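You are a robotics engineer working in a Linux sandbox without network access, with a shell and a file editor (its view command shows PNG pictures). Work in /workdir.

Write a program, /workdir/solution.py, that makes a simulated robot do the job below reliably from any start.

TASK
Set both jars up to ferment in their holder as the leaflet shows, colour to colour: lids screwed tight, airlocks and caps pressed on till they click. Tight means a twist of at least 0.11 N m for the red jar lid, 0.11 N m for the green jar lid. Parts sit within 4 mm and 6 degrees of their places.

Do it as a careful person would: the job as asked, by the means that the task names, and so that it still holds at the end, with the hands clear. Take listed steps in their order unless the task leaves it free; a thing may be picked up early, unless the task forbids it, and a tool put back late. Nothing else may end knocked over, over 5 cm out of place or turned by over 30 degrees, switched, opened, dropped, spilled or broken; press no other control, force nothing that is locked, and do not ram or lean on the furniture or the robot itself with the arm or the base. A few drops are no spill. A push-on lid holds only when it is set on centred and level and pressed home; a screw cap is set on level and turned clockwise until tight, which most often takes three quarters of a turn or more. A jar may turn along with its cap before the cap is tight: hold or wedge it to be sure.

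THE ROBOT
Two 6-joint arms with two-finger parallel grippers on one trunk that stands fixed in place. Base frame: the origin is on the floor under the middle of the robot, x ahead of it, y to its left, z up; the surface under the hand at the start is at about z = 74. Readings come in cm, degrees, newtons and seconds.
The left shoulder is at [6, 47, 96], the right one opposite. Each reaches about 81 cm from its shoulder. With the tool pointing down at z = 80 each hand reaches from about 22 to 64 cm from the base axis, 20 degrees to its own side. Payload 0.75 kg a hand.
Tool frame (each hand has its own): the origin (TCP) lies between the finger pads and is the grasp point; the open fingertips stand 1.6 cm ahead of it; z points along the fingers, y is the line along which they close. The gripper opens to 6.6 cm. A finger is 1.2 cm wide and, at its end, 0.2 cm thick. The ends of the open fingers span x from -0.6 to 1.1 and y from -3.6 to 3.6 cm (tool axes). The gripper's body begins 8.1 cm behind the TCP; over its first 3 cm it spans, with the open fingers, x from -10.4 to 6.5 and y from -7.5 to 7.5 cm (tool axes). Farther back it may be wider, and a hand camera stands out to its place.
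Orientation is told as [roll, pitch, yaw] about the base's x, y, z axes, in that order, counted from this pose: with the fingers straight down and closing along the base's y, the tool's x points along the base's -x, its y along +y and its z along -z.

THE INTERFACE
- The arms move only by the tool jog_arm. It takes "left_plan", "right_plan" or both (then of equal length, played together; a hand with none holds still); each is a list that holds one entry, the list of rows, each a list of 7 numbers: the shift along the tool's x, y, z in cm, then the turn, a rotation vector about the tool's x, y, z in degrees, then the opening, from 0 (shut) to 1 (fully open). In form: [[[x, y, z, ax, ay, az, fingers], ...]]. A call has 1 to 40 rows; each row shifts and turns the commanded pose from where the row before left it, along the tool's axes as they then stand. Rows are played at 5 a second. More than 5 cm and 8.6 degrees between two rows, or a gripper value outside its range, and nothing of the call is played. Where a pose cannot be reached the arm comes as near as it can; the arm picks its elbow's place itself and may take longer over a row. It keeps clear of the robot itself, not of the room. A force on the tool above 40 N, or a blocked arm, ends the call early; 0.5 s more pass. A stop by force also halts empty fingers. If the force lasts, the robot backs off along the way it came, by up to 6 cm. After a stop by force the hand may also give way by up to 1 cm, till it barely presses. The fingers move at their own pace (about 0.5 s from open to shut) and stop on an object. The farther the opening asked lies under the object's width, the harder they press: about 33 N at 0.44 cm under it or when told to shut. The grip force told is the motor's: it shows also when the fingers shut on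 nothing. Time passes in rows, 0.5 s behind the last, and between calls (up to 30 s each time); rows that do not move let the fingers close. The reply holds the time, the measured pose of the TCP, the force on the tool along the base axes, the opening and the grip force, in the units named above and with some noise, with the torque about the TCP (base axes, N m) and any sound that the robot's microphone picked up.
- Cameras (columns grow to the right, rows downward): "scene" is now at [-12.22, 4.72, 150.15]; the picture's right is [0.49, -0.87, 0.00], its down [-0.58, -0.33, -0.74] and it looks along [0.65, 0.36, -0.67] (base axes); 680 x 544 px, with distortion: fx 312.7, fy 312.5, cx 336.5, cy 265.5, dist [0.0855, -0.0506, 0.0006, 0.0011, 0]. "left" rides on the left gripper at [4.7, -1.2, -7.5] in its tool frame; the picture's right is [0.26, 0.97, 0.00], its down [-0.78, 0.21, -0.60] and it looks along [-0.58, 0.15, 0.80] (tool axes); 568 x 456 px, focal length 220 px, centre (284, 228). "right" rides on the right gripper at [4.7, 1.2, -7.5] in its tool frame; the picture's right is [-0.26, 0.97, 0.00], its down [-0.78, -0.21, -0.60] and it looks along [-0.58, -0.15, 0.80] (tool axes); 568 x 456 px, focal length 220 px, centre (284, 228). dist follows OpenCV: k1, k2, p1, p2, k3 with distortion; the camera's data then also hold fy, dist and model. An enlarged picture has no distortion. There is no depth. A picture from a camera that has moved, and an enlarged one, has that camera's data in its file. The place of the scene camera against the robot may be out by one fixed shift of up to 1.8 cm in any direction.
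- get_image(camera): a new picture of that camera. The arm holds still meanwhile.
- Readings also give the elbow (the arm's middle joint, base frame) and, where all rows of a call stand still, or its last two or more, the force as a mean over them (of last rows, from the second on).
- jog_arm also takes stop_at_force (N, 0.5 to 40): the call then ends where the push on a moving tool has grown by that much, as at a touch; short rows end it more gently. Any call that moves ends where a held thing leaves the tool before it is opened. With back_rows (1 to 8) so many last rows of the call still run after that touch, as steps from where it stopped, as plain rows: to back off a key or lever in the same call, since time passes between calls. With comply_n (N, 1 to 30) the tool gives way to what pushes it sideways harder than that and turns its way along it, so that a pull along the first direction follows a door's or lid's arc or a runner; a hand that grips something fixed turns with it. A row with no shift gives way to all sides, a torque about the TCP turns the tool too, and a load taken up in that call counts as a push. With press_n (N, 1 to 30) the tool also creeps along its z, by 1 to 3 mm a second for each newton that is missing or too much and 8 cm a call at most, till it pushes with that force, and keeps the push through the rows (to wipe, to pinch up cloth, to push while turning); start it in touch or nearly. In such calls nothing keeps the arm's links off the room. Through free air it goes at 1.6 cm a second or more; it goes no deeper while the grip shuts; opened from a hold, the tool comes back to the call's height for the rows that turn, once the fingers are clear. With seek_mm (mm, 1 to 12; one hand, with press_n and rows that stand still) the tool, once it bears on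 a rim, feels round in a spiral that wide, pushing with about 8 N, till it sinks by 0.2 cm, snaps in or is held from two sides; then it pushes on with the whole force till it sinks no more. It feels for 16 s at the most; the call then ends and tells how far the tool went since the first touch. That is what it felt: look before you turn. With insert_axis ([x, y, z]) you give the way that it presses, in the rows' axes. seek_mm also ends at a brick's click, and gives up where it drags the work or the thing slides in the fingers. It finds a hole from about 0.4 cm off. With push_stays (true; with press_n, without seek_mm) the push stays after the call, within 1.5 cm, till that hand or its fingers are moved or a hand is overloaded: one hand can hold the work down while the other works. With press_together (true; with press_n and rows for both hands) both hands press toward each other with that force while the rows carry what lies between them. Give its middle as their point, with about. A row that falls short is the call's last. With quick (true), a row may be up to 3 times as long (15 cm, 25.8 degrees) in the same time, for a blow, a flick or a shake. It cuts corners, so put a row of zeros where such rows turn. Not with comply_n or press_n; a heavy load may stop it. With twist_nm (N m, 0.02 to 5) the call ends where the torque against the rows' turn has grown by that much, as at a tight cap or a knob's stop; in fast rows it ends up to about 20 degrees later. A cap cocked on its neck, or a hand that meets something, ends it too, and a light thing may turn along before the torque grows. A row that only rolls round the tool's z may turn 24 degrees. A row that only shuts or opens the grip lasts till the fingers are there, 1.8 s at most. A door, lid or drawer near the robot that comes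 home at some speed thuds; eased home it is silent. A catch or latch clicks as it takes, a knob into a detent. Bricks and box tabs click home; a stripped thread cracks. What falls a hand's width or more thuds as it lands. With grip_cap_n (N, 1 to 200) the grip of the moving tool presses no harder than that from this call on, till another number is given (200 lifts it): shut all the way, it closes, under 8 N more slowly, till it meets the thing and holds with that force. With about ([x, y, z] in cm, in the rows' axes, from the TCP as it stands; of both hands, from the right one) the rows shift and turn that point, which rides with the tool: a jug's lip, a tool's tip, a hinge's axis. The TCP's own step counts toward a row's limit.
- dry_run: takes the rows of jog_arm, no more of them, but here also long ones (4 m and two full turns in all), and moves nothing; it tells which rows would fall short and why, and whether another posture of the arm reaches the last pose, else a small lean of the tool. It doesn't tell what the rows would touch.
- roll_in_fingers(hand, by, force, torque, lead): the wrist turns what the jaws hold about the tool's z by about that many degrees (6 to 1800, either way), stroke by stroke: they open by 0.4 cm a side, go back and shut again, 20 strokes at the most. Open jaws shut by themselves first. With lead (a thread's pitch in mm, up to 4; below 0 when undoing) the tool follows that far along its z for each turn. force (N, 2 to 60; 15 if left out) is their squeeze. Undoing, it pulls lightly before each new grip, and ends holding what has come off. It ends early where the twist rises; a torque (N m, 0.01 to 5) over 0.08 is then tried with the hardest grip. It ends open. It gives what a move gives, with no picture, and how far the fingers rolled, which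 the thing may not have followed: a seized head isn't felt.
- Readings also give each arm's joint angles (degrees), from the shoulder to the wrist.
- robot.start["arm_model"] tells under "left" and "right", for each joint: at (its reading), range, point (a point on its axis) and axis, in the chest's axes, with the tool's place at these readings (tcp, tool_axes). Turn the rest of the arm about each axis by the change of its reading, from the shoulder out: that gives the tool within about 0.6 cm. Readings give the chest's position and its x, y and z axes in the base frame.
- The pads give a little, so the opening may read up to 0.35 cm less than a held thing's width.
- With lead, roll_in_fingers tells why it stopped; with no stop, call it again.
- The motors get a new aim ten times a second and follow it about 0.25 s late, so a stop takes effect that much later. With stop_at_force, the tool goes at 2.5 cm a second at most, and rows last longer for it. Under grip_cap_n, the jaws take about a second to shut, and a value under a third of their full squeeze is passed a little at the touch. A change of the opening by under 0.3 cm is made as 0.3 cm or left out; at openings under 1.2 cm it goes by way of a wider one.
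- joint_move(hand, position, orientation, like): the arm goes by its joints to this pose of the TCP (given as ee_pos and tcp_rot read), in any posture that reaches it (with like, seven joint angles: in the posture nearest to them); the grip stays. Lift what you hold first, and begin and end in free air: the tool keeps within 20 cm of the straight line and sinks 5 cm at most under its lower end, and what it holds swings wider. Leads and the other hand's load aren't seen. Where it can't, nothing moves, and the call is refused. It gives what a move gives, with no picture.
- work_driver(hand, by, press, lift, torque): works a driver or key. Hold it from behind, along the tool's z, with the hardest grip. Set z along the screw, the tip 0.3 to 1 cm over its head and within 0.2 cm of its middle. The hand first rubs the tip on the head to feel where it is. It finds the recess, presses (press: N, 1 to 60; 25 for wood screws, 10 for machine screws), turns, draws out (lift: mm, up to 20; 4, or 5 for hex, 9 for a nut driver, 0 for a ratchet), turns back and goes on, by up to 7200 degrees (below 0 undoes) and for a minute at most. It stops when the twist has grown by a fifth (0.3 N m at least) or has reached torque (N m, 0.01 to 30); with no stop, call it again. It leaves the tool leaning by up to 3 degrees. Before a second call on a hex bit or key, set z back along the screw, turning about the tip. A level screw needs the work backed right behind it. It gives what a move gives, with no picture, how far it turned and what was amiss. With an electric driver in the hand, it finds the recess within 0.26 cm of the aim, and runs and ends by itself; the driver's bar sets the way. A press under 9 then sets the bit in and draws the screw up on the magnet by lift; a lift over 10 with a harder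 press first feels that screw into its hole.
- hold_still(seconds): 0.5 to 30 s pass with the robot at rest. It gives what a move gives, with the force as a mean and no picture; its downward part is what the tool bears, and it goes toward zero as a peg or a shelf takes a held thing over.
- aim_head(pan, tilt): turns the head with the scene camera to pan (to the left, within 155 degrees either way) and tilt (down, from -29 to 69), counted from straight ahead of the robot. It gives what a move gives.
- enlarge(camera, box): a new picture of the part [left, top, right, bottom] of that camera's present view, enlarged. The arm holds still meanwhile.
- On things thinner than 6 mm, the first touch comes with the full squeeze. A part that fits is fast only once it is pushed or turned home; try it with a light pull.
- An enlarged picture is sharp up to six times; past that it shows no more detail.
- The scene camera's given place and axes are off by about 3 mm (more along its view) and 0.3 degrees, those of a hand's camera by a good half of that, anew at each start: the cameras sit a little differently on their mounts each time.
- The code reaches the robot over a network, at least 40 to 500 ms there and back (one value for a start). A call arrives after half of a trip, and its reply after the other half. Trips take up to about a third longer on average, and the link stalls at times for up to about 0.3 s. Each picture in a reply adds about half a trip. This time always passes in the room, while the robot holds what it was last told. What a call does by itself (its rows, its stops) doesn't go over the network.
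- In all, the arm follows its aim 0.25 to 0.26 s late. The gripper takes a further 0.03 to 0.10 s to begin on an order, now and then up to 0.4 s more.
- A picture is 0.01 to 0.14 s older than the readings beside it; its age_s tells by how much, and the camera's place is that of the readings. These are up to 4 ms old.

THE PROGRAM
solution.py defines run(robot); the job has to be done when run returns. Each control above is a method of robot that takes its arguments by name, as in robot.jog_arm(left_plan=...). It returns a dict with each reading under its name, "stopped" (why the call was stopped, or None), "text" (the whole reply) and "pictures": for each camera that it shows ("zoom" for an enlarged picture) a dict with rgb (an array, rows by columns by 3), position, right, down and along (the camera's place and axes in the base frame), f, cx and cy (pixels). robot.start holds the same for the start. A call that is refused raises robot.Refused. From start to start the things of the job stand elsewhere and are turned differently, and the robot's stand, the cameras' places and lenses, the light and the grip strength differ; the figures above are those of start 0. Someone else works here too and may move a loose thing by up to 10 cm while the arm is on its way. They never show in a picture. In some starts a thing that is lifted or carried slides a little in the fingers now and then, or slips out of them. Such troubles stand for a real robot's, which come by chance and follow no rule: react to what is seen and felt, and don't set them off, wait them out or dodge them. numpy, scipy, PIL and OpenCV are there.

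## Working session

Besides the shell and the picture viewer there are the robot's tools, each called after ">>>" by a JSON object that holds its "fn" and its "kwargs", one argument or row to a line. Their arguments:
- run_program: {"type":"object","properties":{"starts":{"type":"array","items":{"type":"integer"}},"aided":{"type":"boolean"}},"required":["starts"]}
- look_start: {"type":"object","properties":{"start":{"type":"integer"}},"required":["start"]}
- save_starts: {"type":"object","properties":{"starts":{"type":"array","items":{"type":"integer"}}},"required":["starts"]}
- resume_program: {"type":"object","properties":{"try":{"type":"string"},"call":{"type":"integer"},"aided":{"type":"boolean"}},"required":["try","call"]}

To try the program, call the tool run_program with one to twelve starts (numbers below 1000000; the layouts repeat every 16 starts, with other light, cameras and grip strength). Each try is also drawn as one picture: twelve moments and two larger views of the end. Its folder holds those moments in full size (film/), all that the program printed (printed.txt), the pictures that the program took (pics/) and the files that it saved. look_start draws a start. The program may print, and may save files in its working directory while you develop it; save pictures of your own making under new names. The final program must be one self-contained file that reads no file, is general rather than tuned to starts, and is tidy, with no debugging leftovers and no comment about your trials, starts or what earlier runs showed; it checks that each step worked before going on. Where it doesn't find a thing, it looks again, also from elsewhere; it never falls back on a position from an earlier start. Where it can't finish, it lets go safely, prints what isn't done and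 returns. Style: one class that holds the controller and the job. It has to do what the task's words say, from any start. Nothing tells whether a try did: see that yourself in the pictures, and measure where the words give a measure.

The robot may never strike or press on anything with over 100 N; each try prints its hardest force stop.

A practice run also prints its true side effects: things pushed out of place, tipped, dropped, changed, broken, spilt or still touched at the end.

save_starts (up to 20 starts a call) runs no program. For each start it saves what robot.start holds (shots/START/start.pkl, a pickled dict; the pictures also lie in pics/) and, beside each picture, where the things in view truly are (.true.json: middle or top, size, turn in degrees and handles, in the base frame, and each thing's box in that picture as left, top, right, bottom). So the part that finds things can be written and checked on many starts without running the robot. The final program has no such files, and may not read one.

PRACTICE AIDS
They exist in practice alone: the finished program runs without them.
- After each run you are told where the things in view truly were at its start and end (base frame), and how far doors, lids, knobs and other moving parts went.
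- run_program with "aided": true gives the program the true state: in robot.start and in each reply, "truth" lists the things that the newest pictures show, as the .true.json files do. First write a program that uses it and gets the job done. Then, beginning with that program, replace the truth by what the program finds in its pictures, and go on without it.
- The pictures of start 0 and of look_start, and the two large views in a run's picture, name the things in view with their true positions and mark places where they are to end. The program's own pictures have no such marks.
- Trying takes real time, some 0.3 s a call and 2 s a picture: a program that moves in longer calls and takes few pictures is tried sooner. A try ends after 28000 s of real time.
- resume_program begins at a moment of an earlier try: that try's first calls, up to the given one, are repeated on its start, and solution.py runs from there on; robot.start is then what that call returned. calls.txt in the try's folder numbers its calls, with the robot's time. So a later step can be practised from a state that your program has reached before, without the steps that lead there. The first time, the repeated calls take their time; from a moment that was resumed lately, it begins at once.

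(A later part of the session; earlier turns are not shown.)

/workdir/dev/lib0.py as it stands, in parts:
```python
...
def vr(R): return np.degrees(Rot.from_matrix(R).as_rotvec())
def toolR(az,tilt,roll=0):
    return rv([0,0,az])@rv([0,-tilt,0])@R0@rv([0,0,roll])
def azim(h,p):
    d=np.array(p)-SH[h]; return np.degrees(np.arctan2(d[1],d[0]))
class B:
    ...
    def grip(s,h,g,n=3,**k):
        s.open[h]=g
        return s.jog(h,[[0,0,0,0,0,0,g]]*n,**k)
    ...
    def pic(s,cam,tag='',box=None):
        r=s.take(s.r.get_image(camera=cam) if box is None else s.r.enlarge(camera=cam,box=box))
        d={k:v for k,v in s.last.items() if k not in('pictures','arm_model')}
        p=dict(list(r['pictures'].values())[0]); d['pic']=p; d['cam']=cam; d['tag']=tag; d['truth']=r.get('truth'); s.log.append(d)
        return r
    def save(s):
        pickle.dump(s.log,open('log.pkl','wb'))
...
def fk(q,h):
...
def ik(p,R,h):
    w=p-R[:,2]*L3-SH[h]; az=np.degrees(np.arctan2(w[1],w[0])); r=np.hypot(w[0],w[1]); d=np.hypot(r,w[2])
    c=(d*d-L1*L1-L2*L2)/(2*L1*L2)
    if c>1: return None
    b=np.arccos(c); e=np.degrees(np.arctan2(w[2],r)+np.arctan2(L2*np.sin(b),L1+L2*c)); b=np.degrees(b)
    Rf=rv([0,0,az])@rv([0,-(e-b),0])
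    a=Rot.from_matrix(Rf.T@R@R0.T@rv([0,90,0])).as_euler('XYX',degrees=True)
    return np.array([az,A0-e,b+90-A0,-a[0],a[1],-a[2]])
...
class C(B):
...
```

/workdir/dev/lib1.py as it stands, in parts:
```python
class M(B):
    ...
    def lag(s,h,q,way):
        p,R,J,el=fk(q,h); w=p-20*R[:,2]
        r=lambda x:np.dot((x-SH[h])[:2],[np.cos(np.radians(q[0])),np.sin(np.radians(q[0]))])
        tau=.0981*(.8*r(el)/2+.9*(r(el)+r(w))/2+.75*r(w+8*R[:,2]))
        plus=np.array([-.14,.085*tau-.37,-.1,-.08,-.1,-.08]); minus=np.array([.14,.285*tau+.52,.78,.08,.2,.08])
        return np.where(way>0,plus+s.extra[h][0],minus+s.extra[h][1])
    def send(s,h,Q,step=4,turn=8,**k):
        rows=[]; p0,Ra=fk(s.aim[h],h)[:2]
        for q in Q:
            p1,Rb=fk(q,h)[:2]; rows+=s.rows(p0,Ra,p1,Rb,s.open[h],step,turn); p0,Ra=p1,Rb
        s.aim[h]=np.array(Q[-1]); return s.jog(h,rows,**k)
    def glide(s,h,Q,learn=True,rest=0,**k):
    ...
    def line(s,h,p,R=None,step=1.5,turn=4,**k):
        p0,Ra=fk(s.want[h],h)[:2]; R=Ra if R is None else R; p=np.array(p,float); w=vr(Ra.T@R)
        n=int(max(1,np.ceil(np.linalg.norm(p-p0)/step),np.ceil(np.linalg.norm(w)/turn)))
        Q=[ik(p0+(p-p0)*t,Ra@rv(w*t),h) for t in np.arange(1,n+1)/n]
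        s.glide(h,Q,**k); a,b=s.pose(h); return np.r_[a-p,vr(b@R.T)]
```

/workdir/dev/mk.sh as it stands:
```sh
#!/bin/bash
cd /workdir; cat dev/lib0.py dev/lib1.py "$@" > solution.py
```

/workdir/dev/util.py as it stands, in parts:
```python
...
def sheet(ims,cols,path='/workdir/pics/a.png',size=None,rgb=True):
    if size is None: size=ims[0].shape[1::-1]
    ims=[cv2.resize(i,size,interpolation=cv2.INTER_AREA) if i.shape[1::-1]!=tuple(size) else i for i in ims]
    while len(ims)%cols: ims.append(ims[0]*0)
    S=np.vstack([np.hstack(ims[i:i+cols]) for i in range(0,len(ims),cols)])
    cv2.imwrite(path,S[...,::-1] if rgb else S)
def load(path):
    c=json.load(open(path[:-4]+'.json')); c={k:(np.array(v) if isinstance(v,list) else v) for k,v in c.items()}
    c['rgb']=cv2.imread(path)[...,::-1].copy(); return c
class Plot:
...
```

```bash
cd /workdir; head -62 runs/008_start0/printed.txt | cut -c1-200
```

```text
hover [ 0.03  0.06  0.5   0.   -0.56 -0.05]
hover [-0.01 -0.05  0.12  0.19 -0.21 -0.15]
hover [ 0.42 -0.05  0.68 -0.25 -1.22 -0.4 ] [ 0.14  0.12 -0.04  0.11 -0.17  0.3 ]
0 5.6 [-0.01  0.14 -0.13  0.05  0.09  0.4 ] [ 0.09  0.12  0.12 -0.96 -0.15  1.22] [-0.6, 0.5, 2.1]
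0 5.2 [-0.05  0.16 -0.06  0.14  0.27  0.4 ] [ 0.09 -0.02  0.06 -0.99  0.26  1.25] [-0.8, 0.2, 1.5]
0 4.8 [0.   0.11 0.06 0.01 0.22 0.35] [ 0.11 -0.14 -0.04 -0.3   0.38  0.55] [-0.5, 1.3, 2.3]
0 4.4 [ 0.02  0.08 -0.07  0.17  0.14 -0.05] [ 0.11  0.11 -0.09  0.03  0.18 -0.22] [-0.7, 0.8, 2.9]
0 4.0 [ 0.2  -0.02  0.23 -0.09 -0.74 -0.25] [ 0.07 -0.2   0.04 -0.57 -0.53  0.16] [0.2, -0.6, 2.0]
0 3.6 [ 0.04  0.14 -0.12  0.2   0.01  0.4 ] [ 0.04  0.17  0.01 -3.32 -0.07  3.53] [0.2, 0.9, 1.1]
0 3.2 [ 0.03  0.09  0.01  0.31 -0.16  0.3 ] [-0.11 -0.03  0.03 -5.67  0.03  5.82] [-0.2, 1.7, 1.8]
0 2.8 [ 0.06  0.07 -0.02  0.31 -0.16  0.2 ] [-0.09  0.06 -0.05 -5.8   0.01  5.85] [0.2, -0.5, 1.5]
hover [-0.01 -0.02  0.02  0.17  0.14  0.15] [ 0.08 -0.1   0.11 -0.21 -0.23 -0.45]
2 5.6 [-0.02  0.04 -0.1   0.06  0.31  0.05] [ 0.08  0.15 -0.11  0.53  0.27 -0.5 ] [0.9, -0.5, 2.6]
2 5.2 [ 0.02  0.06  0.05  0.17  0.14 -0.05] [ 0.08 -0.07 -0.14 -0.07  0.4  -0.09] [-0.5, 0.5, 1.8]
2 4.8 [ 0.26  0.09  0.09  0.76 -0.97 -0.95] [ 0.05  0.05 -0.08 -3.55 -0.48  2.1 ] [1.1, -0.4, 2.1]
2 4.4 [ 0.11  0.17  0.    0.11 -0.17  0.5 ] [ 0.11  0.02  0.02 -2.8  -0.13  3.04] [0.1, -0.6, 2.7]
2 4.0 [ 0.06  0.11  0.04 -0.87  0.2   2.  ] [ 0.06 -0.08  0.14 -2.08 -0.27  4.18] [0.6, -0.5, 1.4]
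2 3.6 [-0.11  0.06 -0.12 -1.44  1.22  3.06] [ 0.05  0.08 -0.01  0.98  0.36  2.54] [-2.8, 1.8, 1.8]
2 3.2 [ 0.2  -0.02  0.08 -0.18 -0.36 -0.  ] [ 0.13  0.06 -0.15  0.78 -0.31 -0.89] [-1.2, 0.9, 1.0]
2 2.8 [ 0.18  0.11  0.1   1.02 -0.66 -1.5 ] [ 0.13 -0.05 -0.17 -2.94  0.09  0.92] [0.4, -1.3, 1.7]
push 2.4 [44.55 27.39 79.39] dq [ 0.09 -0.42 -0.33 -3.89  0.52  3.15] F [0.06 0.06 2.12] T [0.09, 0.13, -0.02] tau [ 0.03 -0.92 -0.58 -0.   -0.21 -0.  ]
push 2.1 [44.55 27.37 79.13] dq [ 0.12 -0.48 -0.27 -2.24  0.42  1.83] F [ 0.33 -0.5   2.09] T [0.08, 0.09, -0.02] tau [-0.13 -0.99 -0.77  0.   -0.3  -0.  ]
push 1.8 [44.49 27.4  78.89] dq [ 0.15 -0.65 -0.18 -1.29  0.6   0.88] F [-1.04  0.76  3.6 ] T [0.1, 0.17, -0.04] tau [ 0.09 -1.34 -0.4  -0.   -0.14  0.  ]
push 1.5 [44.65 27.35 78.89] dq [ 0.22 -1.   -0.21  0.7   0.48 -1.09] F [-3.54  1.83  9.68] T [0.1, 0.17, -0.02] tau [ 0.01 -3.52 -0.85  0.   -0.29  0.  ]
push 1.2 [44.79 27.28 78.87] dq [ 0.11 -1.33 -0.24 -5.63  0.35  5.24] F [-5.88  1.75 14.14] T [0.06, 0.21, 0.02] tau [-0.48 -5.12 -1.17  0.01 -0.42 -0.  ]
push 0.9 [44.96 27.2  78.86] dq [ 0.16 -1.64 -0.17 -2.95 -0.11  2.14] F [-4.74  2.63 16.27] T [0.13, 0.24, -0.03] tau [ 0.09 -6.18 -2.01 -0.   -0.78  0.  ]
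push 0.6 [45.09 27.13 78.87] dq [  0.11  -2.02  -0.22 -21.98  -0.07  21.45] F [-7.04  3.43 19.67] T [0.12, 0.23, 0.03] tau [-0.06 -7.28 -1.91 -0.   -0.71  0.  ]
push 0.3 [45.19 27.1  78.85] dq [   0.17   -2.4    -0.22 -172.89    0.28  172.22] F [-8.94  4.   22.59] T [0.13, 0.3, 0.04] tau [-0.21 -8.25 -1.87 -0.    0.73 -0.  ]
push 0.0 [45.3  27.04 78.84] dq [   0.18   -2.78   -0.35  353.59   -0.14 -353.94] F [-12.11   4.96  25.85] T [-0.01, 0.05, 0.01] tau [-0.47 -9.16 -1.37 -0.    0.58 -0.  ]
push -0.7 [45.51 26.88 78.83] dq [   0.14   -3.71   -0.31  354.09   -0.24 -354.65] F [-14.78   6.84  34.01] T [0.18, 0.34, 0.0] tau [ -0.27 -12.29  -2.24  -0.     1.01   0.  ]
up [-0.05  0.06  0.01  0.28 -0.03 -0.65] [-0.33 -0.34 -0.17 -0.61  0.32 -1.4 ]
hover [-0.34 -0.68  0.06 -2.04  0.41 -2.29]
hover [-0.3  -0.6  -0.04 -1.4   0.97 -1.75]
hover [-0.1  -0.7   0.24 -1.58  0.84 -1.86] [-0.22 -0.64 -0.14 -1.59  0.61 -1.55]
0 5.6 [-0.34 -0.55 -0.04 -1.83  0.79  1.32] [ 0.01 -0.09  0.29  2.56 -0.32 -0.26] [0.0, -0.2, 1.4]
0 5.2 [-0.37 -0.49 -0.06 -1.53  1.19  1.94] [-0.    0.08 -0.01  2.37  0.28  0.47] [-4.3, 1.3, 0.3]
0 4.8 [-0.17 -0.22  0.09 -0.71  0.36  0.63] [-0.02 -0.18  0.11  1.02  0.07  0.01] [0.5, -0.3, 1.2]
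0 4.4 [-0.15 -0.1  -0.01 -0.31  0.49  0.16] [ 0.02  0.03 -0.04  0.68  0.32 -0.29] [0.4, -0.4, 2.5]
0 4.0 [ 0.06 -0.02  0.1  -0.09 -0.18 -0.2 ] [ 0.02 -0.12 -0.01  0.03 -0.07 -0.24] [-0.4, -0.7, 1.9]
0 3.6 [ 0.01  0.1   0.    0.36  0.04 -0.18] [-0.01  0.04 -0.09 -0.41  0.25  0.1 ] [-0.7, -0.5, 1.3]
0 3.2 [-0.17 -0.35 -0.06 -0.98  0.71  1.2 ] [-0.01  0.17 -0.16  1.58  0.18  0.17] [-0.9, 0.4, 1.8]
0 2.8 [ 0.18 -0.08  0.11 -0.05 -0.31  0.11] [-0.04  0.   -0.26 -0.17 -0.04  0.26] [1.3, 0.5, 0.7]
hover [-0.06 -0.2   0.1  -0.62  0.09  0.54] [ 0.24 -0.09  0.18 -0.09 -0.4   0.11]
2 5.6 [-0.05 -0.03  0.04 -0.   -0.    0.1 ] [-0.07 -0.09  0.06 -0.02  0.03  0.18] [0.3, 0.9, 2.0]
2 5.2 [-0.06 -0.06 -0.06  0.05  0.09  0.1 ] [-0.12  0.08 -0.   -0.03  0.02  0.23] [0.4, -0.7, 1.0]
2 4.8 [-0.01 -0.08 -0.04 -0.09  0.05  0.09] [-0.06  0.09 -0.06  0.12 -0.03  0.07] [0.8, -0.1, 2.5]
2 4.4 [-0.04 -0.07  0.07 -0.09  0.05  0.09] [-0.07 -0.09 -0.01  0.12  0.1   0.08] [0.8, -0.5, 1.6]
2 4.0 [-0.01 -0.08  0.05 -0.09  0.05  0.09] [-0.06 -0.02 -0.09  0.12  0.11  0.07] [1.2, 0.5, 1.6]
2 3.6 [-0.03 -0.09 -0.03 -0.09  0.05  0.09] [-0.09  0.06 -0.03  0.12 -0.03  0.1 ] [0.4, 0.3, 1.6]
2 3.2 [-0.13 -0.07 -0.07 -0.    0.   -0.  ] [-0.17 -0.03  0.23 -0.02 -0.2   0.18] [0.7, -0.9, 1.8]
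2 2.8 [ 0.07 -0.17  0.08 -0.    0.   -0.  ] [-0.16  0.1  -0.38 -0.02  0.29  0.18] [-3.3, 2.4, 1.3]
push 2.4 [44.56 27.17 79.51] dq [ 0.02 -0.39 -0.46 -0.6   0.51  0.61] F [ 1.04 -0.51  1.92] T [0.03, 0.14, 0.0] tau [ 0.01 -1.02 -0.93 -0.   -0.27 -0.  ]
push 2.1 [44.53 27.14 79.16] dq [-0.03 -0.3  -0.51 -0.6   0.57  0.67] F [ 0.93 -0.01  1.89] T [0.03, 0.14, 0.03] tau [ 0.18 -0.96 -0.78 -0.06 -0.2  -0.  ]
push 1.8 [44.53 27.1  78.82] dq [-0.08 -0.26 -0.45 -0.61  0.39  0.72] F [ 1.07 -0.11  1.74] T [0.04, 0.14, 0.0] tau [ 0.17 -0.93 -0.82 -0.05 -0.23 -0.  ]
push 1.5 [44.47 27.13 78.65] dq [-0.08 -0.48 -0.39 -0.6   0.64  0.61] F [-0.73  0.93  6.08] T [0.1, 0.22, 0.03] tau [ 0.21 -2.45 -0.99 -0.06  0.1  -0.  ]
push 1.2 [44.55 27.09 78.64] dq [-0.12 -0.82 -0.48 -0.76  0.88  0.78] F [-3.39  2.15 12.27] T [0.16, 0.32, 0.06] tau [ 0.15 -4.63 -1.26 -0.05  0.57 -0.  ]
push 0.9 [44.63 27.04 78.63] dq [-0.13 -1.2  -0.49 -0.78  0.97  0.79] F [-4.28  2.86 17.4 ] T [0.21, 0.35, 0.02] tau [ 0.25 -6.68 -2.03 -0.08  0.67  0.  ]
push 0.6 [44.72 27.   78.64] dq [-0.13 -1.61 -0.51 -0.79  1.09  0.79] F [-6.71  3.64 21.57] T [0.23, 0.44, 0.0] tau [ 0.07 -8.08 -2.02 -0.02  1.07  0.  ]
push 0.3 [44.79 26.98 78.64] dq [-0.11 -2.   -0.54 -0.78  1.31  0.77] F [-8.99  4.47 24.19] T [0.22, 0.49, 0.02] tau [-0.07 -8.82 -1.68  0.02  1.47  0.  ]
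push 0.0 [44.91 26.9  78.63] dq [-0.13 -2.36 -0.56 -0.79  1.3   0.8 ] F [-9.11  5.03 27.44] T [0.23, 0.53, -0.01] tau [  0.13 -10.21  -2.34  -0.04   1.44  -0.  ]
push -0.7 [45.19 26.75 78.62] dq [-0.14 -3.24 -0.6  -0.81  1.31  0.82] F [-10.9    6.14  35.83] T [0.31, 0.61, 0.02] tau [  0.2  -13.63  -3.6   -0.06   1.54   0.  ]
STOP stopped in row 2 (left hand): the force on the tool passed its limit at 40 N (the readings are from after the stop); the commanded pose is now the measured one
```

```bash
cd /workdir
cat > dev/e2.py <<'E'
def run(robot):
    b=M(robot); h='left'
    P=[50,30,100]; R=toolR(azim(h,P)+25,20); b.line(h,P,R,step=3,turn=7); b.line(h,[50,30,96],R); print(b.q(h))
    out=[]
    for j in range(6):
        st=[.1,.15,.15,.2,.2,.2][j]; n=[10,25,16,10,10,10][j]
        for sg in(1,-1,1):
            for i in range(n if sg<0 or j in(0,3,4,5) else 10):
                q=b.aim[h].copy(); q[j]+=sg*st; b.send(h,[q]); out.append((j,q,b.q(h),b.last[h+'_joint angles']))
    for i in range(8):
        b.send(h,[q]); out.append((6,q,b.q(h),b.last[h+'_joint angles']))
    pickle.dump(out,open('log.pkl','wb'))
E
dev/mk.sh dev/e2.py
```

```text
(no output)
```

>>> {"fn": "run_program", "kwargs": {
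  "starts": [0]
}}

```text
start 0: the program ran to its end; ended at 253 s after 211 calls; force stops 0; side effects: none; picture: runs/009_start0/film.png
truly, at the start (base frame, cm): jar holder middle [44.5, 27.3, 75.5], turned -4.0 degrees; beet jar middle [51.8, 39.1, 79.7], turned -13.0 degrees; glass weight middle [32.9, 43.2, 75.4], turned 143.0 degrees; airlock float middle [38.7, 13.2, 75.6], turned 77.0 degrees; bean jar middle [56.4, 54.3, 79.7], turned 40.0 degrees; glass weight middle [40.5, 46.8, 75.4], turned 112.0 degrees; airlock float middle [49.3, 4.3, 75.6], turned -167.0 degrees; red jar lid middle [51.3, 11.2, 75.4], turned -27.0 degrees; red airlock middle [42.4, -5.7, 75.6], turned -78.0 degrees; red airlock cap middle [28.0, 31.7, 74.6], turned 139.0 degrees; green jar lid middle [46.5, 55.3, 75.4], turned 165.0 degrees; green airlock middle [26.2, 18.7, 75.6], turned 67.0 degrees; green airlock cap middle [30.4, 5.5, 74.6], turned 119.0 degrees; drying block middle [40.1, 2.3, 75.0], turned -71.0 degrees; square slider middle [41.0, 66.5, 75.5], turned -96.0 degrees; hub nut middle [31.5, 68.0, 74.8], turned 0.0 degrees
truly, at the end (base frame, cm): jar holder middle [44.5, 27.3, 75.5], turned -4.0 degrees; beet jar middle [51.8, 39.1, 79.7], turned -13.0 degrees; glass weight middle [32.9, 43.2, 75.4], turned 143.0 degrees; airlock float middle [38.7, 13.2, 75.6], turned 77.0 degrees; bean jar middle [56.4, 54.3, 79.7], turned 40.0 degrees; glass weight middle [40.5, 46.8, 75.4], turned 112.0 degrees; airlock float middle [49.3, 4.3, 75.6], turned -167.0 degrees; red jar lid middle [51.3, 11.2, 75.4], turned -27.0 degrees; red airlock middle [42.4, -5.7, 75.6], turned -78.0 degrees; red airlock cap middle [28.0, 31.7, 74.6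], turned 139.0 degrees; green jar lid middle [46.5, 55.3, 75.4], turned 165.0 degrees; green airlock middle [26.2, 18.7, 75.6], turned 67.0 degrees; green airlock cap middle [30.4, 5.5, 74.6], turned 119.0 degrees; drying block middle [40.1, 2.3, 75.0], turned -71.0 degrees; leaflet middle [71.0, 26.3, 87.3], turned -98.0 degrees; square slider middle [41.0, 66.5, 75.5], turned -96.0 degrees
[-25.35  13.15  94.33 -11.94  55.72  34.59]
```

```bash
cd /workdir; cat > dev/p2.py <<'E'
import sys; sys.path.insert(0,'dev')
from util import *
o=pickle.load(open('runs/009_start0/log.pkl','rb')); C=np.array([x[1] for x in o]); Q=np.array([x[2] for x in o]); ims=[]
for j in range(6):
    p=Plot(1400,170,(0,len(o)),(-1.5,2.8) if j!=1 else (-3,2),f'j{j}'); p.line(np.arange(len(o)),C[:,j]-C[0,j],(255,0,0),1); p.line(np.arange(len(o)),Q[:,j]-C[0,j],(0,0,255),1); ims.append(p.im)
sheet(ims,1)
E
python3 dev/p2.py
```

```text
(no output)
```

View /workdir/pics/a.png

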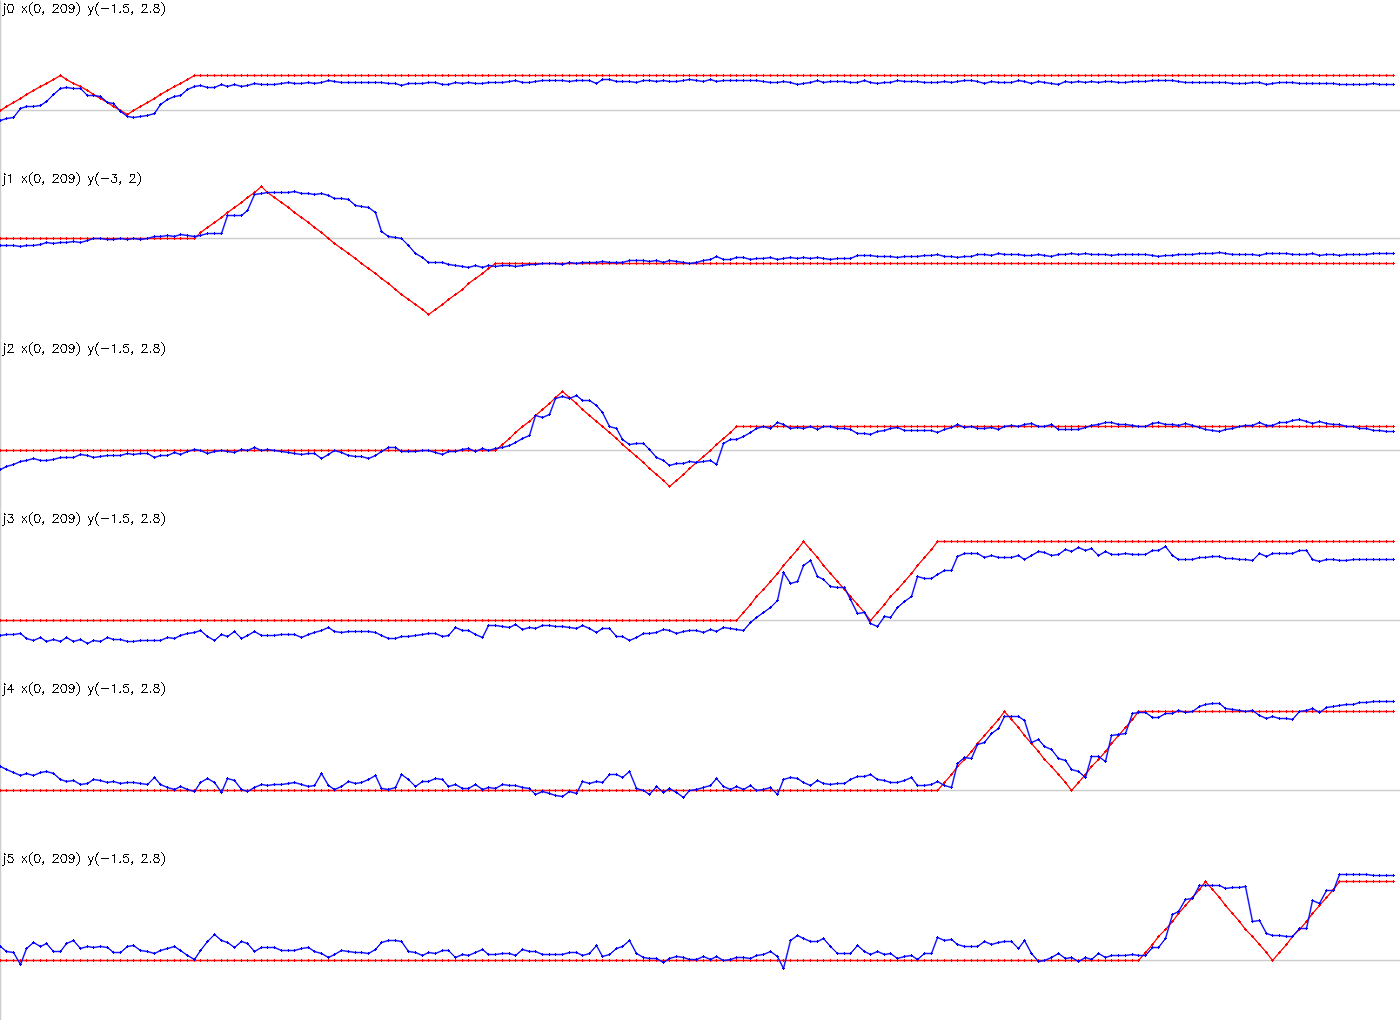

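```bash
cd /workdir; cat > dev/p2.py <<'E'
import sys; sys.path.insert(0,'dev')
from util import *
from lib0 import fk,vr
o=pickle.load(open('runs/009_start0/log.pkl','rb')); C=np.array([x[1] for x in o]); Q=np.array([x[2] for x in o]); A=np.array([x[3] for x in o])[:,[0,1,3,4,5,6]]; A[:,0]*=-1
for i in list(range(26,44))+list(range(110,135))+list(range(198,209)):
    print(i,o[i][0],'cmd',C[i]-C[0],'read',(A[i]-A[0]).round(1),'tcp err',fk(Q[i],'left')[0]-fk(C[i],'left')[0],vr(fk(Q[i],'left')[1]@fk(C[i],'left')[1].T))
E
python3 dev/p2.py
```

```text
26 0 cmd [0.6 0.  0.  0.  0.  0. ] read [ 0.6  0.4  0.3 -0.1 -0.5  0. ] tcp err [ 0.   -0.09  0.  ] [ 0.28 -0.16 -0.06]
27 0 cmd [0.7 0.  0.  0.  0.  0. ] read [ 0.6  0.4  0.4 -0.1 -0.5  0. ] tcp err [-0.03 -0.15 -0.02] [ 0.28 -0.06 -0.16]
28 0 cmd [0.8 0.  0.  0.  0.  0. ] read [ 0.7  0.4  0.4  0.  -0.5 -0.1] tcp err [-0.04 -0.13 -0.04] [ 0.28 -0.06 -0.26]
29 0 cmd [0.9 0.  0.  0.  0.  0. ] read [ 0.8  0.4  0.4  0.  -0.5 -0.2] tcp err [-0.06 -0.14 -0.04] [ 0.28 -0.06 -0.36]
30 1 cmd [0.9  0.15 0.   0.   0.   0.  ] read [ 0.9  0.4  0.4  0.  -0.4  0. ] tcp err [-0.1  -0.1   0.06] [ 0.2   0.01 -0.06]
31 1 cmd [0.9 0.3 0.  0.  0.  0. ] read [ 0.9  0.4  0.4 -0.1 -0.3  0.2] tcp err [-0.09 -0.1   0.17] [ 0.23 -0.12  0.07]
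32 1 cmd [0.9  0.45 0.   0.   0.   0.  ] read [ 0.9  0.4  0.4 -0.1 -0.3  0.3] tcp err [-0.07 -0.09  0.28] [ 0.18 -0.36  0.17]
33 1 cmd [0.9 0.6 0.  0.  0.  0. ] read [ 0.9  0.4  0.4 -0.1 -0.6  0.3] tcp err [-0.01 -0.11  0.41] [-0.06 -0.61  0.11]
34 1 cmd [0.9  0.75 0.   0.   0.   0.  ] read [ 0.9  0.9  0.4 -0.1 -0.3  0.1] tcp err [-0.11 -0.08  0.08] [ 0.29 -0.01  0.07]
35 1 cmd [0.9 0.9 0.  0.  0.  0. ] read [ 0.9  1.   0.4  0.  -0.3  0.1] tcp err [-0.08 -0.09  0.21] [ 0.13 -0.16  0.04]
36 1 cmd [0.9  1.05 0.   0.   0.   0.  ] read [ 0.9  1.   0.4  0.  -0.5  0.1] tcp err [-0.04 -0.1   0.33] [ 0.09 -0.49  0.04]
37 1 cmd [0.9 1.2 0.  0.  0.  0. ] read [ 0.9  1.1  0.4  0.  -0.5  0.1] tcp err [-0.02 -0.11  0.34] [ 0.02 -0.53  0.04]
38 1 cmd [0.9  1.35 0.   0.   0.   0.  ] read [ 0.9  1.6  0.4  0.  -0.3  0. ] tcp err [-0.08 -0.07  0.03] [ 0.19 -0.05 -0.07]
39 1 cmd [0.9 1.5 0.  0.  0.  0. ] read [ 0.9  1.6  0.4  0.  -0.3  0. ] tcp err [-0.07 -0.07  0.14] [ 0.22 -0.17 -0.04]
40 1 cmd [0.9  1.35 0.   0.   0.   0.  ] read [ 0.9  1.6  0.4  0.  -0.4  0. ] tcp err [-0.07 -0.07  0.01] [ 0.29 -0.04 -0.04]
41 1 cmd [0.9 1.2 0.  0.  0.  0. ] read [ 0.9  1.6  0.4  0.  -0.3  0. ] tcp err [-0.07 -0.07 -0.11] [ 0.35  0.1  -0.04]
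42 1 cmd [0.9  1.05 0.   0.   0.   0.  ] read [ 0.9  1.6  0.4 -0.1 -0.3  0.1] tcp err [-0.06 -0.04 -0.21] [ 0.41  0.24 -0.04]
43 1 cmd [0.9 0.9 0.  0.  0.  0. ] read [ 0.9  1.6  0.4 -0.1 -0.3  0.1] tcp err [-0.05 -0.04 -0.34] [ 0.47  0.37 -0.04]
110 2 cmd [ 0.9  -0.75  0.6   0.    0.    0.  ] read [ 1.  -0.3  0.7  0.1 -0.4 -0.2] tcp err [ 0.11 -0.1   0.05] [ 0.17 -0.13 -0.13]
111 3 cmd [ 0.9  -0.75  0.6   0.2   0.    0.  ] read [ 1.  -0.3  0.8  0.1 -0.4 -0.2] tcp err [ 0.12 -0.04  0.03] [ 0.34 -0.21 -0.19]
112 3 cmd [ 0.9  -0.75  0.6   0.4   0.    0.  ] read [ 1.  -0.3  0.9  0.2 -0.5 -0.1] tcp err [0.05 0.   0.01] [ 0.4  -0.1  -0.19]
113 3 cmd [ 0.9  -0.75  0.6   0.6   0.    0.  ] read [ 1.  -0.3  1.   0.3 -0.5 -0.1] tcp err [ 0.04  0.02 -0.08] [ 0.47 -0.08 -0.18]
114 3 cmd [ 0.9  -0.75  0.6   0.8   0.    0.  ] read [ 1.  -0.3  1.   0.5 -0.5 -0.1] tcp err [ 0.02  0.04 -0.1 ] [ 0.54 -0.07 -0.18]
115 3 cmd [ 0.9  -0.75  0.6   1.    0.    0.  ] read [ 1.  -0.3  1.   0.7 -0.5 -0.1] tcp err [ 0.02  0.03 -0.1 ] [ 0.61 -0.06 -0.18]
116 3 cmd [ 0.9  -0.75  0.6   1.2   0.    0.  ] read [ 1.  -0.3  1.   0.8 -0.5 -0.1] tcp err [ 0.02  0.04 -0.11] [ 0.6  -0.15 -0.31]
117 3 cmd [ 0.9  -0.75  0.6   1.4   0.    0.  ] read [ 1.  -0.3  1.   1.5 -0.2 -0.4] tcp err [-0.13 -0.02 -0.16] [ 0.43  0.34 -0.37]
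118 3 cmd [ 0.9  -0.75  0.6   1.6   0.    0.  ] read [ 0.9 -0.3  1.   1.2 -0.2  0.3] tcp err [-0.05  0.08 -0.13] [0.62 0.17 0.17]
119 3 cmd [ 0.9  -0.75  0.6   1.8   0.    0.  ] read [ 0.9 -0.3  1.   1.3 -0.2  0.3] tcp err [-0.05  0.08 -0.11] [0.69 0.08 0.17]
120 3 cmd [ 0.9  -0.75  0.6   2.    0.    0.  ] read [ 0.9 -0.3  1.   1.7 -0.3  0.3] tcp err [-0.03  0.02 -0.1 ] [0.48 0.06 0.18]
121 3 cmd [ 0.9  -0.75  0.6   1.8   0.    0.  ] read [ 1.  -0.3  1.   1.8 -0.4  0.2] tcp err [-0.06 -0.04 -0.12] [0.21 0.13 0.21]
122 3 cmd [ 0.9  -0.75  0.6   1.6   0.    0.  ] read [ 1.  -0.3  1.   1.4 -0.3  0.3] tcp err [-0.03  0.04 -0.11] [0.43 0.15 0.2 ]
123 3 cmd [ 0.9  -0.75  0.6   1.4   0.    0.  ] read [ 1.  -0.3  1.   1.4 -0.3  0.3] tcp err [-0.06 -0.02 -0.11] [0.26 0.13 0.26]
124 3 cmd [ 0.9  -0.75  0.6   1.2   0.    0.  ] read [ 1.  -0.3  1.   1.2 -0.3  0.1] tcp err [-0.05 -0.02 -0.11] [0.29 0.12 0.09]
125 3 cmd [ 0.9  -0.75  0.6   1.    0.    0.  ] read [ 1.  -0.3  0.9  1.2 -0.3  0. ] tcp err [-0.07 -0.06 -0.11] [ 0.21  0.21 -0.01]
126 3 cmd [ 0.9  -0.75  0.6   0.8   0.    0.  ] read [ 1.  -0.3  0.9  1.2 -0.3  0. ] tcp err [-0.1  -0.11 -0.12] [0.04 0.29 0.05]
127 3 cmd [ 0.9  -0.75  0.6   0.6   0.    0.  ] read [ 1.  -0.3  0.9  0.8 -0.3  0. ] tcp err [-0.09 -0.09 -0.11] [0.16 0.29 0.02]
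128 3 cmd [ 0.9  -0.75  0.6   0.4   0.    0.  ] read [ 1.  -0.3  0.9  0.5 -0.2  0.1] tcp err [-0.06 -0.05 -0.12] [0.27 0.29 0.18]
129 3 cmd [ 0.9  -0.75  0.6   0.2   0.    0.  ] read [ 1.  -0.3  0.9  0.4 -0.2  0.1] tcp err [-0.07 -0.09 -0.12] [0.1  0.37 0.14]
130 3 cmd [ 0.9  -0.75  0.6   0.    0.    0.  ] read [ 1.  -0.3  0.9  0.3 -0.2 -0.1] tcp err [-0.08 -0.1  -0.12] [0.22 0.37 0.01]
131 3 cmd [ 0.9  -0.75  0.6   0.2   0.    0.  ] read [ 1.  -0.2  0.9  0.2 -0.2 -0.1] tcp err [-0.04 -0.05 -0.11] [ 0.4   0.19 -0.06]
132 3 cmd [ 0.9  -0.75  0.6   0.4   0.    0.  ] read [ 1.  -0.3  0.9  0.4 -0.2 -0.1] tcp err [-0.05 -0.04 -0.12] [ 0.38  0.2  -0.09]
133 3 cmd [ 0.9  -0.75  0.6   0.6   0.    0.  ] read [ 1.  -0.2  0.9  0.4 -0.2 -0.1] tcp err [-0.03  0.01 -0.13] [ 0.55  0.12 -0.15]
134 3 cmd [ 0.9  -0.75  0.6   0.8   0.    0.  ] read [ 1.  -0.2  0.9  0.6 -0.2 -0.1] tcp err [-0.03  0.04 -0.12] [ 0.53  0.13 -0.18]
198 5 cmd [ 0.9  -0.75  0.6   2.    2.    1.6 ] read [ 0.9 -0.2  1.1  1.9  1.6  1.5] tcp err [-0.07 -0.01 -0.24] [ 0.52  0.21 -0.17]
199 5 cmd [ 0.9  -0.75  0.6   2.    2.    1.8 ] read [ 0.9 -0.2  1.1  1.9  1.6  1.5] tcp err [-0.07 -0.02 -0.23] [ 0.58  0.22 -0.36]
200 5 cmd [ 0.9  -0.75  0.6   2.    2.    2.  ] read [ 0.9 -0.2  1.   1.9  1.7  1.9] tcp err [-0.08 -0.02 -0.22] [ 0.54  0.21 -0.18]
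201 6 cmd [ 0.9  -0.75  0.6   2.    2.    2.  ] read [ 0.9 -0.2  1.   1.9  1.7  1.9] tcp err [-0.07 -0.03 -0.21] [ 0.54  0.21 -0.18]
202 6 cmd [ 0.9  -0.75  0.6   2.    2.    2.  ] read [ 0.9 -0.2  1.   1.9  1.7  1.9] tcp err [-0.07 -0.03 -0.2 ] [ 0.54  0.21 -0.18]
203 6 cmd [ 0.9  -0.75  0.6   2.    2.    2.  ] read [ 0.9 -0.2  1.   1.9  1.7  1.9] tcp err [-0.06 -0.04 -0.19] [ 0.54  0.21 -0.18]
204 6 cmd [ 0.9  -0.75  0.6   2.    2.    2.  ] read [ 0.9 -0.2  0.9  1.9  1.7  1.9] tcp err [-0.06 -0.04 -0.19] [ 0.54  0.21 -0.18]
205 6 cmd [ 0.9  -0.75  0.6   2.    2.    2.  ] read [ 0.9 -0.2  0.9  1.9  1.7  1.9] tcp err [-0.04 -0.03 -0.18] [ 0.54  0.21 -0.18]
206 6 cmd [ 0.9  -0.75  0.6   2.    2.    2.  ] read [ 0.9 -0.2  0.9  1.9  1.8  1.9] tcp err [-0.04 -0.04 -0.18] [ 0.54  0.21 -0.18]
207 6 cmd [ 0.9  -0.75  0.6   2.    2.    2.  ] read [ 0.9 -0.2  0.9  1.9  1.8  1.9] tcp err [-0.04 -0.04 -0.17] [ 0.54  0.21 -0.18]
208 6 cmd [ 0.9  -0.75  0.6   2.    2.    2.  ] read [ 0.9 -0.2  0.9  1.9  1.8  1.9] tcp err [-0.04 -0.04 -0.17] [ 0.54  0.21 -0.18]
```

```bash
cd /workdir
cat > dev/lib2.py <<'E'
KJ=np.array([43,265,227,10.4,37,10.4])*np.pi/180
class X(M):
    def tr(s,name,near=None):
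        T=[t for t in s.last['truth'] if t['name']==name]
        if near is not None: T.sort(key=lambda t:np.linalg.norm(np.array(t['centre'][:2])-near[:2]))
        return T[0] if T else None
    def st(s,h,tag,*names):
        l=s.last; print(tag,'t',l['time_s'],s.pose(h)[0],'F',l.get(h+'_mean force',l[h+'_ft_force']),'T',l[h+'_torque'],'op',l[h+'_opening'],l[h+'_finger_force'],[(t['centre'],t['yaw'],t['tilt']) for t in [s.tr(n,s.pose(h)[0]) for n in names] if t],s.odd())
    def odd(s):
        return [x for x in s.last['text'].split('\n') if not x.startswith(('time','left','right','chest','head','truth')) and x.strip()]
    def at(s,h): return fk(s.want[h],h)[:2]
    def by(s,h,d,**k):
        return s.line(h,s.at(h)[0]+d,**k)
    def jump(s,h,p,R):
        q0=s.want[h]; q1=ik(np.array(p,float),R,h); assert q1 is not None; n=int(abs(q1-q0).max()/4)+1
        return s.glide(h,[q0+(q1-q0)*t for t in np.arange(1,n+1)/n])
    def pick(s,h,p,R,op=1,up=8,**k):
        p=np.array(p,float); s.open[h]=op; s.jump(h,[p[0],p[1],100],R); s.line(h,p+[0,0,7],R); s.pic(h,'hover'); s.line(h,p+[0,0,2]); s.line(h,p+[0,0,.8],learn=.5); s.line(h,p,learn=.5); s.pic(h,'around')
        s.grip(h,0,n=1,**k); s.st(h,'shut'); s.by(h,[0,0,up]); s.pic(h,'held')
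    def servo(s,h,name,xy,n=3):
        for i in range(n):
            c=np.array(s.tr(name,s.pose(h)[0])['centre']); d=np.r_[xy-c[:2],0]; print(' servo',d)
            if np.hypot(*d[:2])<.07: break
            s.by(h,d+[0,0,1],learn=False); s.by(h,[0,0,-1],learn=.4)
    def push(s,h,F,T=(0,0,0),Q=None,rest=2,**k):
        out=[]
        for q in Q or [s.want[h]]:
            J=fk(q,h)[2]; out.append(q-s.lag(h,q,np.array([1,1,1,1,1,1]))*[0,1,0,0,0,0]+(J[:3].T@np.array(F)*.573+J[3:].T@np.array(T))/KJ)
        s.want[h]=q
        return s.send(h,out+out[-1:]*rest,**k)
E
cat > dev/e3.py <<'E'
def run(robot):
    b=X(robot); h='left'
    b.to=None; b.jump('right',[25,-50,106],toolR(-8,0)); b.pic('scene','scene')
    hole=np.array([49.99,26.92]); t=25
    p=np.r_[b.tr('bean jar')['centre'][:2],82]; b.pick(h,p,toolR(azim(h,p),t),up=14); b.st(h,'up','bean jar')
    R=toolR(azim(h,[*hole,0]),t); b.jump(h,[*hole,97],R); b.line(h,[*hole,89],R); b.pic(h,'over'); b.line(h,[*hole,86.5],R); b.pic(h,'over'); b.servo(h,'bean jar',hole); b.pic(h,'over')
    for i in range(13):
        e=b.by(h,[0,0,-.4],learn=False,rest=1); b.st(h,'down %s'%e[:3],'bean jar')
        if e[2]>.6: break
    b.pic(h,'in'); b.grip(h,1,n=1); b.st(h,'open','bean jar'); b.by(h,[0,0,12]); b.pic(h,'after'); b.st(h,'up','bean jar','jar holder')
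    hole=np.array(b.tr('bean jar')['centre'][:2])
    p=np.array([40.5,46.8,76.9]); b.pick(h,p,toolR(azim(h,p)+30,t),op=.6,up=18); b.st(h,'up','glass weight')
    b.jump(h,[*hole,97],R); b.line(h,[*hole,93],R); b.pic(h,'over'); b.line(h,[*hole,90.5],R); b.servo(h,'glass weight',hole); b.pic(h,'over')
    for i in range(16):
        e=b.by(h,[0,0,-.4],learn=False,rest=1); b.st(h,'down %s'%e[:3],'glass weight')
        if e[2]>.5: break
    b.pic(h,'in'); b.grip(h,.35,n=1); b.st(h,'open','glass weight'); b.by(h,[0,0,10]); b.pic(h,'after'); b.st(h,'up','glass weight','bean jar')
    hole=np.array(b.tr('bean jar')['centre'][:2])
    p=np.array([46.5,55.3,75.9]); b.pick(h,p,toolR(azim(h,p)+20,t),up=20); b.st(h,'up','green jar lid')
    R=toolR(azim(h,[*hole,0])+45,t)
    b.jump(h,[*hole,97],R); b.line(h,[*hole,92],R); b.pic(h,'over'); b.line(h,[*hole,89.5],R); b.servo(h,'green jar lid',hole); b.pic(h,'over')
    for i in range(12):
        e=b.by(h,[0,0,-.3],learn=False,rest=1); b.st(h,'down %s'%e[:3],'green jar lid','bean jar')
        if e[2]>.5: break
    b.pic(h,'in')
    b.save()
E
dev/mk.sh dev/lib2.py dev/e3.py
```

```text
(no output)
```

>>> {"fn": "run_program", "kwargs": {
  "starts": [0],
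  "aided": true
}}

```text
start 0: the program ran to its end; ended at 157 s after 101 calls; force stops 0; side effects: ferment lid1 is still touched; picture: runs/010_start0/film.png
truly, at the start (base frame, cm): jar holder middle [44.5, 27.3, 75.5], turned -4.0 degrees; beet jar middle [51.8, 39.1, 79.7], turned -13.0 degrees; glass weight middle [32.9, 43.2, 75.4], turned 143.0 degrees; airlock float middle [38.7, 13.2, 75.6], turned 77.0 degrees; bean jar middle [56.4, 54.3, 79.7], turned 40.0 degrees; glass weight middle [40.5, 46.8, 75.4], turned 112.0 degrees; airlock float middle [49.3, 4.3, 75.6], turned -167.0 degrees; red jar lid middle [51.3, 11.2, 75.4], turned -27.0 degrees; red airlock middle [42.4, -5.7, 75.6], turned -78.0 degrees; red airlock cap middle [28.0, 31.7, 74.6], turned 139.0 degrees; green jar lid middle [46.5, 55.3, 75.4], turned 165.0 degrees; green airlock middle [26.2, 18.7, 75.6], turned 67.0 degrees; green airlock cap middle [30.4, 5.5, 74.6], turned 119.0 degrees; drying block middle [40.1, 2.3, 75.0], turned -71.0 degrees; square slider middle [41.0, 66.5, 75.5], turned -96.0 degrees; hub nut middle [31.5, 68.0, 74.8], turned 0.0 degrees
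truly, at the end (base frame, cm): jar holder middle [44.6, 27.3, 75.5], turned -4.0 degrees; beet jar middle [51.8, 39.1, 79.7], turned -13.0 degrees; glass weight middle [32.9, 43.2, 75.4], turned 143.0 degrees; airlock float middle [38.7, 13.2, 75.6], turned 77.0 degrees; bean jar middle [50.1, 27.0, 80.6], turned 9.0 degrees; glass weight middle [50.2, 27.2, 84.5], turned 60.0 degrees; airlock float middle [49.3, 4.3, 75.6], turned -167.0 degrees; red jar lid middle [51.3, 11.2, 75.4], turned -27.0 degrees; red airlock middle [42.4, -5.7, 75.6], turned -78.0 degrees; red airlock cap middle [28.0, 31.7, 74.6], turned 139.0 degrees; green jar lid middle [50.2, 27.0, 87.1], turned 153.0 degrees; green airlock middle [26.2, 18.7, 75.6], turned 67.0 degrees; green airlock cap middle [30.4, 5.5, 74.6], turned 119.0 degrees; leaflet middle [71.0, 26.3, 87.3], turned -98.0 degrees; drying block middle [40.1, 2.3, 75.0], turned -71.0 degrees; square slider middle [41.0, 66.5, 75.5], turned -96.0 degrees
8.0, 1)] []
down [0.1  0.01 0.07] t 100.2 [50.6  26.61 86.57] F [-0.5, -1.1, 1.1] T [0.04, 0.12, 0.01] op 1.32 32.9 [([50.3, 26.9, 84.9], 58.0, 1)] []
down [0.05 0.   0.14] t 101.6 [50.55 26.6  86.24] F [0.1, 0.8, 3.6] T [0.07, 0.1, 0.04] op 1.32 32.8 [([50.3, 26.9, 84.6], 58.0, 1)] []
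down [ 0.17 -0.08  0.43] t 102.9 [50.67 26.52 86.13] F [-0.3, 0.3, 4.7] T [0.13, 0.06, 0.0] op 1.32 33.0 [([50.4, 26.8, 84.5], 58.0, 1)] []
down [ 0.21 -0.1   0.81] t 104.3 [50.71 26.5  86.11] F [-6.3, 2.6, 16.7] T [0.35, 0.48, -0.02] op 1.32 32.7 [([50.4, 26.8, 84.5], 58.0, 0)] []
open t 111.4 [50.82 26.4  86.41] F [1.09, -0.46, 3.83] T [0.05, 0.11, 0.02] op 1.92 0.0 [([50.3, 26.8, 84.5], 59.0, 0)] []
up t 113.8 [50.53 26.54 95.35] F [-0.2, -0.7, -3.3] T [-0.02, -0.13, -0.04] op 2.33 0.2 [([50.1, 26.9, 84.4], 60.0, 0), ([50.1, 26.9, 80.5], 7.0, 0)] []
shut t 128.4 [46.91 55.12 76.  ] F [-2.93, 0.0, 2.86] T [0.05, 0.04, -0.01] op 5.64 32.5 [] []
up t 132.2 [46.55 54.96 95.94] F [-0.6, -0.3, -3.1] T [0.05, -0.13, -0.03] op 5.64 33.1 [([46.4, 54.9, 95.3], 165.0, 1)] []
 servo [ 0.1 -0.2  0. ]
 servo [0.  0.2 0. ]
 servo [0. 0. 0.]
down [ 0.03 -0.15 -0.07] t 146.7 [50.23 26.75 89.13] F [0.5, -0.2, 2.1] T [0.08, 0.07, 0.06] op 5.64 32.7 [([50.1, 26.9, 88.5], 154.0, 0), ([50.1, 26.9, 80.5], 7.0, 0)] []
down [-0.05 -0.08 -0.09] t 148.0 [50.15 26.82 88.81] F [0.2, -0.5, 1.4] T [0.06, 0.12, 0.1] op 5.64 32.6 [([50.0, 27.0, 88.2], 154.0, 1), ([50.1, 26.9, 80.5], 7.0, 0)] []
down [-0.04 -0.07 -0.06] t 149.4 [50.16 26.83 88.54] F [0.9, 0.3, 1.9] T [0.09, 0.09, 0.06] op 5.64 33.1 [([50.0, 27.0, 88.0], 154.0, 0), ([50.1, 26.9, 80.5], 7.0, 0)] []
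down [-0.05 -0.09 -0.03] t 150.8 [50.15 26.81 88.27] F [1.8, -1.3, 2.5] T [0.03, 0.1, 0.09] op 5.64 33.2 [([50.0, 27.0, 87.7], 154.0, 0), ([50.1, 26.9, 80.5], 7.0, 0)] []
down [-0.05 -0.1  -0.02] t 152.2 [50.15 26.8  87.98] F [0.3, -0.4, 2.5] T [0.07, 0.13, 0.08] op 5.64 33.3 [([50.0, 27.0, 87.4], 154.0, 0), ([50.1, 26.9, 80.5], 7.0, 0)] []
down [-0.03 -0.08 -0.03] t 153.6 [50.17 26.82 87.67] F [0.7, 0.0, 3.7] T [0.04, 0.17, 0.03] op 5.64 33.3 [([50.0, 27.0, 87.1], 154.0, 0), ([50.0, 27.0, 80.6], 9.0, 0)] []
down [ 0.02 -0.06  0.26] t 154.9 [50.22 26.84 87.66] F [-0.6, 0.0, 8.0] T [0.12, 0.32, 0.01] op 5.64 33.1 [([50.1, 27.0, 87.1], 154.0, 0), ([50.0, 27.0, 80.6], 9.0, 0)] []
down [ 0.12 -0.04  0.56] t 156.3 [50.32 26.86 87.66] F [-2.8, 0.9, 13.4] T [0.29, 0.41, 0.1] op 5.64 33.0 [([50.2, 27.0, 87.1], 154.0, 1), ([50.1, 27.0, 80.6], 9.0, 1)] []
```

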